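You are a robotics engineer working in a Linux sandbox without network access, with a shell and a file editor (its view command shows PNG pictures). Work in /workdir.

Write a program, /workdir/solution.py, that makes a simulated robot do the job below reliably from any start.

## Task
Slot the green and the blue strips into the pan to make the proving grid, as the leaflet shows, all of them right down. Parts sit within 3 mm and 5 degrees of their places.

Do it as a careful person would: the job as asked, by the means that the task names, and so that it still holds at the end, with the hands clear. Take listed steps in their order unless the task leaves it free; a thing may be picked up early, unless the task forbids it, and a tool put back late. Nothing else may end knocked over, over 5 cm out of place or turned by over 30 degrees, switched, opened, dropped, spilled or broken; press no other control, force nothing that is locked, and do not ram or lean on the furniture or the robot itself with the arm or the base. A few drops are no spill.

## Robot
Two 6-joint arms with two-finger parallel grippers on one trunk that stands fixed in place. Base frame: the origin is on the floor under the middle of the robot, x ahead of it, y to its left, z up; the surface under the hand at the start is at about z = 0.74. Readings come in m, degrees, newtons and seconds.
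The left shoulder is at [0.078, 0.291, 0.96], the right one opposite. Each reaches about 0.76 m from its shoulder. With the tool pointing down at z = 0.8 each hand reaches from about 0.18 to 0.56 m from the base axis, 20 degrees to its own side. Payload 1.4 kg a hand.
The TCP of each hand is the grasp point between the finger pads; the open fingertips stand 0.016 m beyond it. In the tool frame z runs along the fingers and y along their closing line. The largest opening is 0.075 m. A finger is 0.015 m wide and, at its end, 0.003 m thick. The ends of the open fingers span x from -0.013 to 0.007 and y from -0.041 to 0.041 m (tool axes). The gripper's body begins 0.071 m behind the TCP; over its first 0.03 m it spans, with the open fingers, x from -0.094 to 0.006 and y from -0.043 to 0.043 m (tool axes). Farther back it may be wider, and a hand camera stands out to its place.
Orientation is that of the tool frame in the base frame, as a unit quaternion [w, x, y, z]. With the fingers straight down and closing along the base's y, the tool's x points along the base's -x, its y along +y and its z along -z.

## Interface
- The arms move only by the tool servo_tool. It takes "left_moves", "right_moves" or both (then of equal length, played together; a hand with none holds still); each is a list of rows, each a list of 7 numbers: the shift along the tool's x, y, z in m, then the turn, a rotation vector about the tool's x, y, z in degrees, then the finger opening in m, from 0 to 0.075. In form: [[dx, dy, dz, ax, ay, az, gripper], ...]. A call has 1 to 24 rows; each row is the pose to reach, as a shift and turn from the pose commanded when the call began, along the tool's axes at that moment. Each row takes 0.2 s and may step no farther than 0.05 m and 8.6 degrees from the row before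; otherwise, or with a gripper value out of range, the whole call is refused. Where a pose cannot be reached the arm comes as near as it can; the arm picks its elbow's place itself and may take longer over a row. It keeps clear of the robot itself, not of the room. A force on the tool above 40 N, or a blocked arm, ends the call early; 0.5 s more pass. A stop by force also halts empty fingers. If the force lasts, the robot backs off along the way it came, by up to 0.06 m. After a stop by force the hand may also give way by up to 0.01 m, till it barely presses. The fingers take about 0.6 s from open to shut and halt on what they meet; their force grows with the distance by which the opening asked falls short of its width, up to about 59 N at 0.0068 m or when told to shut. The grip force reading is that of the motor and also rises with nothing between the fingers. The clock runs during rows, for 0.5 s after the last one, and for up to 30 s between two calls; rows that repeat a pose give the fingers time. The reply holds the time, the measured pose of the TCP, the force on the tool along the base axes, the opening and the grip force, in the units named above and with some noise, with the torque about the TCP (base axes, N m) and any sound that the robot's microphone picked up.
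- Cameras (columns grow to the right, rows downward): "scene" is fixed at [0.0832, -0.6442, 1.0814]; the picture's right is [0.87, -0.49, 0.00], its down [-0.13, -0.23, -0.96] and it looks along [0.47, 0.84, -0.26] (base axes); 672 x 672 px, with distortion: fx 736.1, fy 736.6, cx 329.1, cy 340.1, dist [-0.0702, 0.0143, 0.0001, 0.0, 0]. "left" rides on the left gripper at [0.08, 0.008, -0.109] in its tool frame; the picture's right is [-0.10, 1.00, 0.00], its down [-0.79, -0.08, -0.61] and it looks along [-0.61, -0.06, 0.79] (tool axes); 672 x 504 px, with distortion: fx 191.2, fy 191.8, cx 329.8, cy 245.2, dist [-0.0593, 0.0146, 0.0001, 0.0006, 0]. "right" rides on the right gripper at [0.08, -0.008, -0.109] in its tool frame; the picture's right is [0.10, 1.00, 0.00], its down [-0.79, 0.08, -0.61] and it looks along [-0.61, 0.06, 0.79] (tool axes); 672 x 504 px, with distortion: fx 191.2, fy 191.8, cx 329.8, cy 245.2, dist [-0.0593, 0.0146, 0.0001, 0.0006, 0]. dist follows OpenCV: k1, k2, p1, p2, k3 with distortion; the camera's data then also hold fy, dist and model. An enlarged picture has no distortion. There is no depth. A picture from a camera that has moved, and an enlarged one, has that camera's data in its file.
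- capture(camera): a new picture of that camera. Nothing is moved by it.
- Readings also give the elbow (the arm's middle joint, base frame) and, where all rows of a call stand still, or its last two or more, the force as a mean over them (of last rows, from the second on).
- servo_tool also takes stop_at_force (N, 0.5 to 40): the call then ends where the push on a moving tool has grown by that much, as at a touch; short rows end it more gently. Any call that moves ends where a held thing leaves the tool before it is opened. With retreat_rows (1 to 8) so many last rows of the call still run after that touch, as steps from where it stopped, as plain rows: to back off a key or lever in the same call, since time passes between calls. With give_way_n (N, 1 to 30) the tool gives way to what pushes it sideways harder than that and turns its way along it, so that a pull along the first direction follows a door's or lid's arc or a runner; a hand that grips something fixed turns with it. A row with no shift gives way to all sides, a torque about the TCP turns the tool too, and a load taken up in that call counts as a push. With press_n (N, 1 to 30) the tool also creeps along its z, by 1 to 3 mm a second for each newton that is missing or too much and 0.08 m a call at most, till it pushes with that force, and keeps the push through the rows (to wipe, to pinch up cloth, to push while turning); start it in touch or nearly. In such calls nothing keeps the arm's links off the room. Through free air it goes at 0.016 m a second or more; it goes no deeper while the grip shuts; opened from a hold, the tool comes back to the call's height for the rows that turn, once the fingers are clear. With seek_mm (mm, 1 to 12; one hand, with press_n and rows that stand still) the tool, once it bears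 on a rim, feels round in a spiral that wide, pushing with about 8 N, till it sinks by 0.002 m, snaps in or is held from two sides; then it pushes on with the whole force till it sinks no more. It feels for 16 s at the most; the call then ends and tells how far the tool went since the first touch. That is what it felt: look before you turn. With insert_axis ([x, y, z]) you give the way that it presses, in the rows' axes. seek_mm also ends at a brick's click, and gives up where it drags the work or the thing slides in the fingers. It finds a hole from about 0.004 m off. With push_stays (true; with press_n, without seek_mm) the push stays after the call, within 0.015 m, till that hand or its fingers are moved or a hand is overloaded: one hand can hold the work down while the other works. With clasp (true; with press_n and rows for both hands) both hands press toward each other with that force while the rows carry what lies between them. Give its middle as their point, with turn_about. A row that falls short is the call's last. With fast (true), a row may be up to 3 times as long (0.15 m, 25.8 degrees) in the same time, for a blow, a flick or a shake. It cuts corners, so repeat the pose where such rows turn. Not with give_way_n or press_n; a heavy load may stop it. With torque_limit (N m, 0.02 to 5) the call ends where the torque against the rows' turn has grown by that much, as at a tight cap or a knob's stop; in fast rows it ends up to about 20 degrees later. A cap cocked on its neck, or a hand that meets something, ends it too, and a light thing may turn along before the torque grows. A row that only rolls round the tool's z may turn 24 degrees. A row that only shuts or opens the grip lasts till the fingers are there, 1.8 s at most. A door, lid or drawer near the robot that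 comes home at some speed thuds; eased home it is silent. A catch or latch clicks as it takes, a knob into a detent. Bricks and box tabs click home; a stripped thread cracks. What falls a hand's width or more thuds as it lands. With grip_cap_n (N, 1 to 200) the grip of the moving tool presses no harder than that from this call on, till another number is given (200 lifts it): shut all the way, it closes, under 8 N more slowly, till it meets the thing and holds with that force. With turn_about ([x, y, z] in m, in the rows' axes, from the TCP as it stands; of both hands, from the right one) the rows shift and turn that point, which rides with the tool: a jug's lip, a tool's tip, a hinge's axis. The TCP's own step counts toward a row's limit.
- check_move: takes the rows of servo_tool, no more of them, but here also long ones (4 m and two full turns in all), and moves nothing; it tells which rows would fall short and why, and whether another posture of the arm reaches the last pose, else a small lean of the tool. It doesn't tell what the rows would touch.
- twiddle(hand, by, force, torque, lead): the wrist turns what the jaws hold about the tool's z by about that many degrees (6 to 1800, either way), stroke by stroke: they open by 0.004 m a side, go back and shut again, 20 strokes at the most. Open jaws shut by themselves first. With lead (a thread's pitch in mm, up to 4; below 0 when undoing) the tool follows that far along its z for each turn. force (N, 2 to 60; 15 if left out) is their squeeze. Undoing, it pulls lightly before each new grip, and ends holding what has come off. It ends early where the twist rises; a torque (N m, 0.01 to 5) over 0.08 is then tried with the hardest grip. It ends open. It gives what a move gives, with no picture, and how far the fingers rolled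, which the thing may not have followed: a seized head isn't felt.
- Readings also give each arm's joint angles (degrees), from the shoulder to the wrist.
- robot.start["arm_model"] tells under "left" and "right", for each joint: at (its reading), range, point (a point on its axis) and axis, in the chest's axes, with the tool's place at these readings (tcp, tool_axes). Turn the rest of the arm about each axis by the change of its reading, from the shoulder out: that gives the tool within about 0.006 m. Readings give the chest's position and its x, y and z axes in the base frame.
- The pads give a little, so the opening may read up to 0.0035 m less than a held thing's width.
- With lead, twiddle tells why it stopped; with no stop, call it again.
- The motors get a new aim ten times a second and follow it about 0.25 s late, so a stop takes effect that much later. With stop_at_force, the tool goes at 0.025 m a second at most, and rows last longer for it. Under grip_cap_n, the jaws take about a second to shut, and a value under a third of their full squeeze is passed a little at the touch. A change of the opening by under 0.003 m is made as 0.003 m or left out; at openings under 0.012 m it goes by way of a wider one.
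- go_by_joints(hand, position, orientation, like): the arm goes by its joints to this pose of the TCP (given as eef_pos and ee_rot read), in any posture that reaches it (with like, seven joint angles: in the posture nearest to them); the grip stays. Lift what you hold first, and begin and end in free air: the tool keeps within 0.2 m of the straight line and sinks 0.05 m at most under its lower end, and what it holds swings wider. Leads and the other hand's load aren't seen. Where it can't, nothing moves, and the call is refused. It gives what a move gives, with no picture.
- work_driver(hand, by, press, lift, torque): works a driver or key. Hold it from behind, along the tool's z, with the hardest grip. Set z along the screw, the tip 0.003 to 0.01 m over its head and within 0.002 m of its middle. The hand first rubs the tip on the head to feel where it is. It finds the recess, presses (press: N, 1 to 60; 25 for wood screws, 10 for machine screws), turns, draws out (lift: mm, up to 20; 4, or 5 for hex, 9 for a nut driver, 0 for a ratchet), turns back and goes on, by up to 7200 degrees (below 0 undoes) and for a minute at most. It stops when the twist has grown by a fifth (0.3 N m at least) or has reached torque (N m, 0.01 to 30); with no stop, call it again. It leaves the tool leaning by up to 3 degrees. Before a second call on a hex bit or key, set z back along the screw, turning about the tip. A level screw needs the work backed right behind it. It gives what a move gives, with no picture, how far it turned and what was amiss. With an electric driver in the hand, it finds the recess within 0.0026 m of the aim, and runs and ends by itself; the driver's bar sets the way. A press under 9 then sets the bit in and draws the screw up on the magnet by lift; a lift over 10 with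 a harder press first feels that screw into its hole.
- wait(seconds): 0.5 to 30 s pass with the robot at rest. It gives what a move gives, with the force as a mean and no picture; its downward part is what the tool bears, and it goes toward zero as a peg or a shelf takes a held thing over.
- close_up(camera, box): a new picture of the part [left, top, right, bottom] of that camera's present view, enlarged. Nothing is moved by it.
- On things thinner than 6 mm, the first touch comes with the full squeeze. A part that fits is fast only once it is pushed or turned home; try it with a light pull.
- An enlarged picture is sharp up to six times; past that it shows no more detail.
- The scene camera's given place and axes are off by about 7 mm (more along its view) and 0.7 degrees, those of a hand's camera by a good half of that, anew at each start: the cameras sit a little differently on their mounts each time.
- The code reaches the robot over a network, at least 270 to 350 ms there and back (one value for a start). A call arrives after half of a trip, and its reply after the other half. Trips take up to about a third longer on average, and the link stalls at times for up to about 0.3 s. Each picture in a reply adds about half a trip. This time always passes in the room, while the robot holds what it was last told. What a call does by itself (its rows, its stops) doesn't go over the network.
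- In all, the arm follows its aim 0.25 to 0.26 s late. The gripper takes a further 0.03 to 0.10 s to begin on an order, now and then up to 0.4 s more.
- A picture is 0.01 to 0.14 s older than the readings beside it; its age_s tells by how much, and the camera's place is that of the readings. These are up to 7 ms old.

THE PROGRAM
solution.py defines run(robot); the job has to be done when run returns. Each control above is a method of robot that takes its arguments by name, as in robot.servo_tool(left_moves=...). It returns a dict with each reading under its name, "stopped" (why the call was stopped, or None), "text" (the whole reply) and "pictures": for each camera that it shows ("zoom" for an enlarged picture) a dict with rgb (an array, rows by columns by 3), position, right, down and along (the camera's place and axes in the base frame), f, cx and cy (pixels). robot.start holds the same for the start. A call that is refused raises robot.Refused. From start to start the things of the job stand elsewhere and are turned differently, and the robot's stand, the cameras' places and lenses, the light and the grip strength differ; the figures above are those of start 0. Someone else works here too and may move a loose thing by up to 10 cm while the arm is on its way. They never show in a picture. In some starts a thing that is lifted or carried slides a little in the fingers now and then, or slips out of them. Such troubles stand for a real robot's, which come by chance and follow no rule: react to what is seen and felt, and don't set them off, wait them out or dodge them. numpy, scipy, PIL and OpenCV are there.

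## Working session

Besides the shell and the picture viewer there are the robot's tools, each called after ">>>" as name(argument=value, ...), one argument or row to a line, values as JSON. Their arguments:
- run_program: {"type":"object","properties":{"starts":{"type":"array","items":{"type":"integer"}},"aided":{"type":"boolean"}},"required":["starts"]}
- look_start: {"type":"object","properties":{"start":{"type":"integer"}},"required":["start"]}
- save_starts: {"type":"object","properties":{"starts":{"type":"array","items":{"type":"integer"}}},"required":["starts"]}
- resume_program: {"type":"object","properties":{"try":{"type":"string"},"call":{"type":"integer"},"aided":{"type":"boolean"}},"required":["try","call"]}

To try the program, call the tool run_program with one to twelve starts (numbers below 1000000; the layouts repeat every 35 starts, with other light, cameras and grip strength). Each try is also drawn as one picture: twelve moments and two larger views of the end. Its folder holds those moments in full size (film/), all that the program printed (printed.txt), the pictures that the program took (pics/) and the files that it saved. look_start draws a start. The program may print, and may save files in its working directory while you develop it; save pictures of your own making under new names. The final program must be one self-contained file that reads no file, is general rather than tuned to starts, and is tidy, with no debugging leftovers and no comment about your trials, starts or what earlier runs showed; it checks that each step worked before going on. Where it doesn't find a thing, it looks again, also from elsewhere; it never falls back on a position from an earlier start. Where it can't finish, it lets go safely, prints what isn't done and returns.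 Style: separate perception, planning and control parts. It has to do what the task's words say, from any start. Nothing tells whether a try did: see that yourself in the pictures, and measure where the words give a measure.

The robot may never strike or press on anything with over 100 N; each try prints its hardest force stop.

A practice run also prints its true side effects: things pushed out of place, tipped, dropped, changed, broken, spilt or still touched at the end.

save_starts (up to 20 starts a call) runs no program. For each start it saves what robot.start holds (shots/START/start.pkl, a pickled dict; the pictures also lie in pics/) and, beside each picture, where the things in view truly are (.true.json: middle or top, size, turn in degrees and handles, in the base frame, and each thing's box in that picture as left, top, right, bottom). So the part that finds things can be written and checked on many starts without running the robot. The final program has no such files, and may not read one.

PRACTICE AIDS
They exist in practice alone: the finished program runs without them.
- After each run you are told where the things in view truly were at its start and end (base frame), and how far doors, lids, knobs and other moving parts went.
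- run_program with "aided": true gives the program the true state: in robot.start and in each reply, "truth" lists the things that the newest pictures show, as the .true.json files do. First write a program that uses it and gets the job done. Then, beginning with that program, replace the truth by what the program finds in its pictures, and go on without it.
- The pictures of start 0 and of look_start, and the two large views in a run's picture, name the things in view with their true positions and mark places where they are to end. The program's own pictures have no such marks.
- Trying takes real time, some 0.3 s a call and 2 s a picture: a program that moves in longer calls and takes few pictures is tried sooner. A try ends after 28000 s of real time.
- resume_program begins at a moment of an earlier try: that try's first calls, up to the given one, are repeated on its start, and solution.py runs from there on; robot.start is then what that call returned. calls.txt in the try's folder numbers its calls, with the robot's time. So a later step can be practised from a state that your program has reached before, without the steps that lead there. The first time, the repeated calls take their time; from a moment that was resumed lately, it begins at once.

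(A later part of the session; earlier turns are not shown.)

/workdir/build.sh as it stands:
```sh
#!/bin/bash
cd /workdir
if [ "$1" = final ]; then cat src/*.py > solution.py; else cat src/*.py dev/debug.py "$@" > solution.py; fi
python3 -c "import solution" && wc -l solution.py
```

View /workdir/runs/029_start135/film.png

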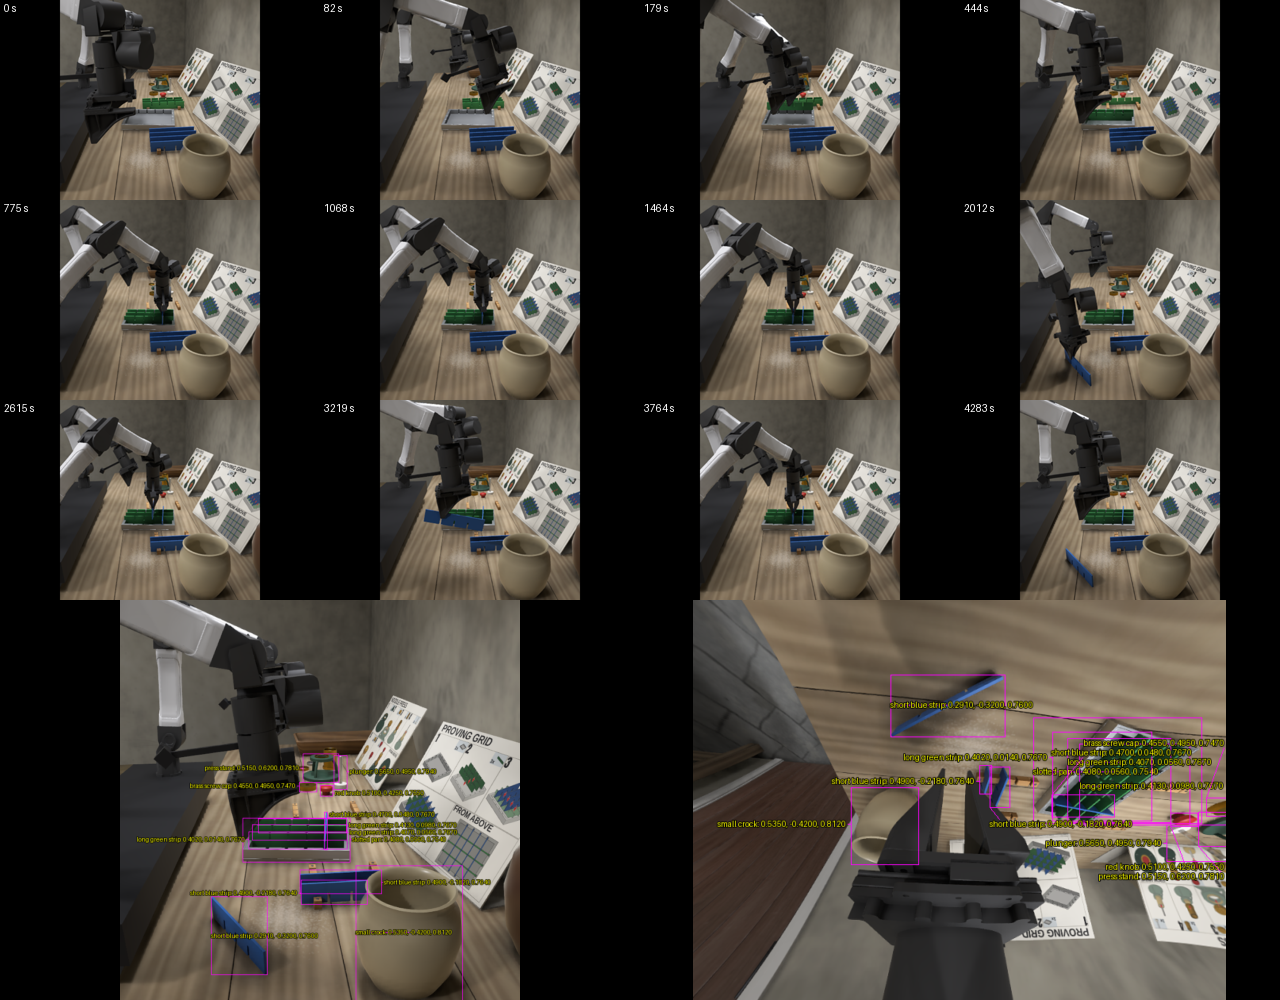

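```bash
cd /workdir && md5sum solution.py && cat runs/029_start135/printed.txt; ls runs/029_start135/pics | wc -l; ls runs/029_start135/pics | head -5;  ls runs/029_start135/pics | tail -3; head -5 runs/029_start135/calls.txt | cut -c1-250; grep -n -i "left the tool" runs/029_start135/calls.txt | cut -c1-200; ls dev; cat dev/debug.py; cat dev/resume.py; cat ev.sh seg.sh
```

```text
15420360f54e75f571ec6cc698417af9  solution.py
Looking again: the left hand was stopped: stopped in row 4 (left hand): the held thing left the tool; the commanded pose is now the measured one
Looking again: the blue strip does not go in
Looking again: the blue strip does not go in
Looking again: the blue strip does not go in
Looking again: the blue strip does not go in
Looking again: the blue strip does not go in
Looking again: the blue strip does not go in
Looking again: the blue strip does not go in
Looking again: the blue strip does not go in
Looking again: the blue strip does not go in
Looking again: the blue strip does not go in
Not done: 3 blue strip(s) not right down in the pan
1570
000_left.json
000_left.png
000_right.json
000_right.png
000_scene.json
997_zoom.png
999_zoom.json
999_zoom.png
1 2.4 s servo_tool
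2 5.0 s servo_tool
3 8.3 s servo_tool
4 13.3 s servo_tool
5 13.7 s capture
an10.py
an11.py
an2.py
an3.py
an4.py
an5.py
an6.py
an7.py
an8.py
an9.py
base0.py
cal0.pkl
cal0b.pkl
cal15b.pkl
cal6b.pkl
calls.py
debug.py
drop.py
e10.py
e11.py
e12.py
e13.py
e2.py
e3.py
e4.py
e5.py
e6.py
e7.py
e8.py
e9.py
ed.py
final_v3.py
fits.py
geo.py
lib.py
lost.py
m027.txt
m028.txt
measure.py
plot.py
resume.py
slides.py
src_v1
src_v2
src_v3
t1.py
t2.py
t3.py
t4.py
t5.py
t6.py
t7.py
t8.py


# ---- development instrumentation (not part of the final file) ----
import pickle as _pickle, time as _time, traceback as _tb, os as _os
np.set_printoptions(precision=1, suppress=True, linewidth=220)
_U = np.r_[[MM]*3, [DEG]*3]
_LOG, _N, _OUT = [], [0], []
def _p(*a):
    _OUT.append(f'[{_N[0]}] ' + ' '.join(str(x) for x in a))
_print = print
def print(*a):
    _p('SAYS', *a)
class _Spy:
    def __init__(s, robot):
        s.r = robot; s.start = robot.start; s.Refused = robot.Refused; s.t = 0; s.keep('start', {}, robot.start)
    def keep(s, name, kw, r):
        c = dict(r); c['pictures'] = {k: {a: b for a, b in p.items() if a != 'rgb'} for k, p in r.get('pictures', {}).items()}
        _LOG.append((name, kw, c))
    def __getattr__(s, name):
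        def f(**kw):
            r = getattr(s.r, name)(**kw); _N[0] += 1; s.keep(name, kw, r); s.t = r.get('time_s', s.t)
            if r.get('stopped'): _p('STOPPED', r['stopped'])
            for k in r:
                if 'sound' in k or 'heard' in k: _p('SOUND', k, r[k])
            return r
        return f
def _draw(view, fit, text):
    im = np.ascontiguousarray(view.rgb[..., ::-1]).astype(np.uint8)
    cv2.drawContours(im, cv2.findContours(view.hidden, cv2.RETR_LIST, cv2.CHAIN_APPROX_SIMPLE)[0], -1, (160, 0, 160))
    for m in fit.matches:
        if m.view is view:
            for p, h in zip(view.project(apply(m.body.pose, m.points)), m.hits()):
                cv2.circle(im, tuple(np.rint(p).astype(int)), 0, (0, 255, 255) if h else (0, 0, 255), -1)
    cv2.putText(im, text, (5, 18), 0, 0.55, (255, 255, 255), 3); cv2.putText(im, text, (5, 18), 0, 0.55, (0, 0, 0), 1)
    return im
_IMS = []
_bf = best_fit
def best_fit(views, bodies, scene, trials, *enough):
    t = _time.time(); thing, (before, _) = next(iter(trials[0][1].items()))
    fit = _bf(views, bodies, scene, trials, *enough)
    text = f'{bodies[0].kind}x{len(bodies)} sup {fit.support:.2f} sc {fit.score:.2f} n {fit.samples}'
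    _p('   fit', type(thing).__name__, text, 'moved', offset(before, thing.pose) / _U, f'f={views[0].focal[0]:.0f} {_time.time()-t:.1f}s')
    for v in views[:2]: _IMS.append((_N[0], text, cv2.imencode('.jpg', _draw(v, fit, f'{_N[0]} {text}'), [cv2.IMWRITE_JPEG_QUALITY, 88])[1]))
    return fit
def _pp(P): return f'{P[:3,3]/MM} ypr {Rotation.from_matrix(P[:3,:3]).as_euler("ZYX",degrees=True)}'
def _wrap(cls, name, after=None, before=None):
    if not hasattr(cls, name): return
    f = getattr(cls, name)
    def g(self, *a, **k):
        if before: before(self, *a, **k)
        r = f(self, *a, **k)
        if after: after(self, r, *a, **k)
        return r
    setattr(cls, name, g)
_STOCK = []
def _state(job, ok, *a, **k):
    _p('SURVEY', len(job.scene.strips), *[f'{arm.hand} dq {arm.joint_error / DEG}' for arm in job.arms])
    for b in job.scene.bodies():
        if getattr(b, 'slot', None) is None: _p(b.kind, _pp(b.pose), 'astray' * (b.kind != 'pan' and not job.scene.in_rack(b)), 'held' * bool(getattr(b, 'holder', 0)))
    e = [np.abs(end_errors(b.kind, inverse(seat(job.scene.pan.pose, b.kind, b.slot) @ shift(z=.04)) @ b.pose @ shift(z=.04))).max(0) / MM for b in job.scene.seated()]
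    if e: _p('seated', [b.kind[0] + str(b.slot) for b in job.scene.seated()], 'worst', np.max(e, 0))
_wrap(Job, 'survey', _state)
def _keep_stock(sc, views):
    _STOCK.append(dict(n=_N[0], pan=sc.pan.pose, strips=[(s.kind, s.pose, not sc.in_rack(s), s.slot, bool(s.holder)) for s in sc.strips],
        views=[dict(pose=v.pose, focal=v.focal, centre=v.centre, distortion=v.distortion, rgb=cv2.imencode('.png', np.rint(v.rgb).astype(np.uint8))[1], hidden=cv2.imencode('.png', v.hidden)[1]) for v in views]))
_wrap(Scene, 'take_stock', before=_keep_stock)
_wrap(Job, 'watch', lambda j, r, arm, strip, slot: _p('WATCH', strip.kind, f'x {r[0,3]/MM:.1f} y', end_errors(strip.kind, r)[:, 1] / MM, 'z', end_errors(strip.kind, r)[:, 2] / MM, 'tool', _pp(inverse(strip.in_tool)) if strip.holder else None, 'F', arm.reading[arm.hand + '_wrist_force']))
_wrap(Job, 'set_down', before=lambda j: _p('TAKE: set_down', bool(j.scene.held())))
_wrap(Job, 'press_home', lambda j, r, arm, strip, slot: _p('SEATED', strip.kind, strip.slot))
_wrap(Job, 'take', lambda j, r, arm, strip, *a, **k: _p('PICKED', strip.kind, _pp(strip.pose), 'opening', arm.opening(), arm.reading[arm.hand + '_finger_force']),
      lambda j, arm, strip, place, hold: _p('take' if j.scene.in_rack(strip) else 'TAKE', arm.hand, _pp(hold), 'tool', _pp(place @ hold)))
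_wrap(Arm, 'haul', lambda arm, r, s, e: _p('HAULED', arm.hand, _pp(s), _pp(e), 'at', _pp(arm.pose())))
_wrap(Scene, 'find_pan', lambda sc, r, *a, **k: _p('   fit FIND_PAN', None if r is None else _pp(r)))
_wrap(Arm, 'seen_at', lambda arm, r, p: _p('   fit residue', arm.hand, to_twist(arm.fixes[-1][1]) / _U))
_plan_post = plan_post
def plan_post(*a):
    r = _plan_post(*a); _p('POST', None if r is None else _pp(r)); return r
_run = run
def run(robot):
    spy = _Spy(robot); t = _time.process_time()
    try: _run(spy)
    except Exception: _p('CRASH', _tb.format_exc())
    _p('END robot time', spy.t, 'cpu', round(_time.process_time() - t))
    _pickle.dump(_STOCK, open('stock.pkl', 'wb')); _pickle.dump(_LOG, open('log.pkl', 'wb')); _pickle.dump(_IMS, open('fits.pkl', 'wb')); open('trace.txt', 'w').write('\n'.join(_OUT) + '\n')
    _print('; '.join(l.strip().split('\n')[-1].replace('SAYS Looking again: ','').replace('stopped in row','')[:70] for l in _OUT if 'CRASH' in l or 'SAYS' in l)[-400:])

# ---- resume shim ----
_run2 = run
def run(robot):
    _print(sorted(robot.start), list(robot.start.get('pictures', {})))
    for hand in HANDS:
        if hand not in robot.start.setdefault('pictures', {}):
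            robot.start['pictures'][hand] = robot.capture(camera=hand)['pictures'][hand]
    _run2(robot)
#!/bin/bash
# events only
for d in "$@"; do for f in runs/$d/trace.txt; do echo "== $f"; grep -E 'SAYS|INJECT|CRASH|astray|TAKE|SURVEY [0-689]|SOUND|Error' $f | sed -E 's/ (left|right) dq \[[^]]*\]//g; s/SAYS Looking again://' | tr -s ' ' | cut -c1-${W:-150}; done; done
#!/bin/bash
awk -F'[][]' -v a=$2 -v b=$3 '$2>=a && $2<=b' runs/$1/trace.txt | grep -v -e '^  ' | tr -s ' ' | cut -c1-${4:-170}
```

```bash
cd /workdir && awk '$2>=690 && $2<=1000' runs/029_start135/calls.txt | tr '\n' ';' | sed 's/ s servo_tool/ S/g; s/ s close_up/ Z/g; s/ s capture/ C/g' | cut -c1-2500; echo; cat mos.py | head -30; ls runs/029_start135/pics | grep png | awk -F_ '$1>=300 && $1<=400' | tr '\n' ' '; ./build.sh
```

```text
273 690.5 S;274 690.9 Z;275 691.6 Z;276 697.5 S;277 697.9 Z;278 698.6 Z;279 705.3 S;280 710.3 S;281 710.6 Z;282 711.2 Z;283 713.1 S;284 718.0 S;285 718.5 Z;286 719.1 Z;287 724.8 S;288 725.2 Z;289 725.9 Z;290 731.5 S;291 732.0 Z;292 732.6 Z;293 736.2 S;294 736.6 Z;295 737.4 Z;296 743.6 S;297 744.0 Z;298 744.6 Z;299 749.8 S;300 751.1 S;301 756.0 S;302 756.5 Z;303 757.1 Z;304 762.4 S;305 762.8 Z;306 763.5 Z;307 767.0 S;308 767.4 Z;309 768.1 Z;310 773.8 S;311 774.2 Z;312 775.0 Z;313 781.2 S;314 782.5 S;315 787.4 S;316 787.8 Z;317 788.5 Z;318 794.4 S;319 794.8 Z;320 795.5 Z;321 799.0 S;322 799.4 Z;323 800.1 Z;324 805.0 S;325 806.7 S;326 808.4 S;327 812.6 S;328 816.3 S;329 821.1 S;330 821.5 C;331 825.5 S;332 830.4 S;333 830.9 C;334 834.4 S;335 839.5 S;336 839.9 C;337 843.1 S;338 846.0 S;339 850.9 S;340 851.3 C;341 854.5 S;342 857.7 S;343 859.4 S;344 861.5 S;345 866.4 S;346 870.3 S;347 871.4 S;348 876.3 S;349 876.7 Z;350 877.3 Z;351 879.2 S;352 884.2 S;353 884.6 Z;354 885.3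 Z;355 890.7 S;356 891.1 Z;357 891.7 Z;358 895.0 S;359 895.4 Z;360 896.1 Z;361 902.0 S;362 902.5 Z;363 903.1 Z;364 908.1 S;365 913.0 S;366 913.4 Z;367 914.1 Z;368 919.4 S;369 919.8 Z;370 920.5 Z;371 925.8 S;372 926.2 Z;373 926.9 Z;374 932.5 S;375 932.9 Z;376 933.7 Z;377 936.9 S;378 937.3 Z;379 938.0 Z;380 943.8 S;381 944.2 Z;382 944.8 Z;383 949.7 S;384 951.1 S;385 956.0 S;386 956.4 Z;387 957.1 Z;388 962.7 S;389 963.1 Z;390 963.7 Z;391 969.5 S;392 969.8 Z;393 970.5 Z;394 973.9 S;395 974.2 Z;396 975.0 Z;397 980.8 S;398 981.2 Z;399 981.9 Z;400 987.1 S;401 992.0 S;402 992.5 Z;403 993.1 Z;404 998.7 S;405 999.1 Z;406 999.7 Z;

import cv2,numpy as np,sys
def mosaic(ims,cols,out=None,scale=1.0):
    ims=[cv2.imread(i) if isinstance(i,str) else i for i in ims]
    h=max(i.shape[0] for i in ims); w=max(i.shape[1] for i in ims)
    rows=(len(ims)+cols-1)//cols
    M=np.zeros((rows*h,cols*w,3),np.uint8)
    for k,i in enumerate(ims):
        M[(k//cols)*h:(k//cols)*h+i.shape[0],(k%cols)*w:(k%cols)*w+i.shape[1]]=i
    if scale!=1: M=cv2.resize(M,None,fx=scale,fy=scale,interpolation=cv2.INTER_AREA if scale<1 else cv2.INTER_CUBIC)
    if out: cv2.imwrite(out,M)
    return M
if __name__=='__main__':
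    mosaic(sys.argv[3:],int(sys.argv[1]),'view/m.png',float(sys.argv[2]))
300_zoom.png 301_zoom.png 303_zoom.png 304_zoom.png 307_zoom.png 308_zoom.png 312_zoom.png 313_zoom.png 315_zoom.png 316_zoom.png 318_zoom.png 319_zoom.png 321_zoom.png 322_zoom.png 325_zoom.png 326_zoom.png 329_zoom.png 330_zoom.png 333_zoom.png 334_zoom.png 336_zoom.png 337_zoom.png 339_zoom.png 340_zoom.png 343_zoom.png 344_zoom.png 346_zoom.png 347_zoom.png 351_zoom.png 352_zoom.png 354_zoom.png 355_zoom.png 357_zoom.png 358_zoom.png 360_zoom.png 361_zoom.png 366_zoom.png 367_zoom.png 369_zoom.png 370_zoom.png 372_zoom.png 373_zoom.png 381_left.png 384_left.png 387_left.png 391_left.png 1787 solution.py
```

```bash
cd /workdir && P=runs/029_start135/pics; python3 mos.py 2 1 $P/339_zoom.png $P/340_zoom.png $P/343_zoom.png $P/344_zoom.png; cat > dev/short.py <<'EOF'

ROUNDS = 3
EOF
./build.sh dev/short.py
```

```text
1789 solution.py
```

View /workdir/view/m.png

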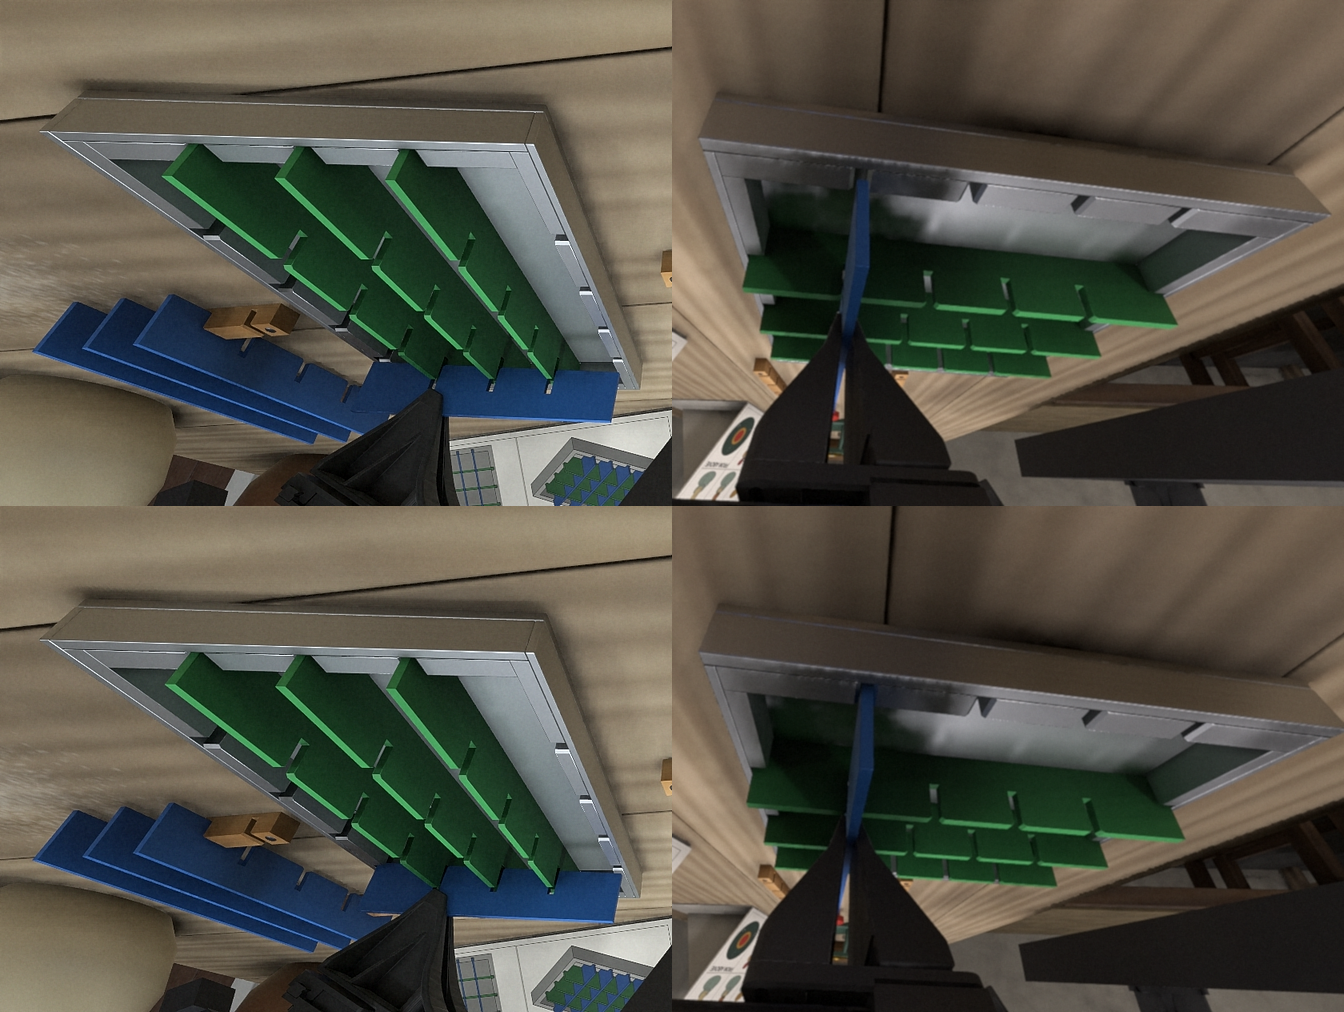

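>>> run_program(
  starts=[135],
  aided=true,
)

```text
start 135: the program ran to its end; ended at 1018 s after 422 calls; force stops 0; side effects: none; picture: runs/030_start135/film.png
truly, at the start (base frame, m): slotted pan middle [0.408, 0.055, 0.754], turned 173.0 degrees; long green strip middle [0.49, 0.21, 0.764], turned 0.0 degrees; long green strip middle [0.49, 0.246, 0.764], turned 0.0 degrees; long green strip middle [0.49, 0.282, 0.764], turned 0.0 degrees; short blue strip middle [0.49, -0.11, 0.764], turned 0.0 degrees; short blue strip middle [0.49, -0.146, 0.764], turned 0.0 degrees; short blue strip middle [0.49, -0.182, 0.764], turned 0.0 degrees; short blue strip middle [0.49, -0.218, 0.764], turned 0.0 degrees; small crock middle [0.535, -0.42, 0.812], turned 180.0 degrees; red knob middle [0.51, 0.425, 0.755], turned -90.0 degrees
truly, at the end (base frame, m): slotted pan middle [0.408, 0.055, 0.754], turned 172.0 degrees; long green strip middle [0.413, 0.097, 0.767], turned -8.0 degrees; long green strip middle [0.407, 0.055, 0.767], turned -8.0 degrees; long green strip middle [0.402, 0.014, 0.767], turned -8.0 degrees; short blue strip middle [0.286, -0.322, 0.76], turned -59.0 degrees; short blue strip middle [0.49, -0.146, 0.764], turned 0.0 degrees; short blue strip middle [0.49, -0.182, 0.764], turned 0.0 degrees; short blue strip middle [0.49, -0.218, 0.764], turned 0.0 degrees; red knob middle [0.51, 0.425, 0.755], turned -90.0 degrees; small crock middle [0.535, -0.42, 0.812], turned 180.0 degrees; brass screw cap middle [0.455, 0.495, 0.747], turned -90.0 degrees; plunger middle [0.565, 0.495, 0.794], turned -90.0 degrees; press stand middle [0.515, 0.62, 0.781], turned -90.0 degrees
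[266] the blue strip does not go in; [396] the blue strip does not go in; [422] SAYS Not done: 4 blue strip(s) not right down in the pan
```

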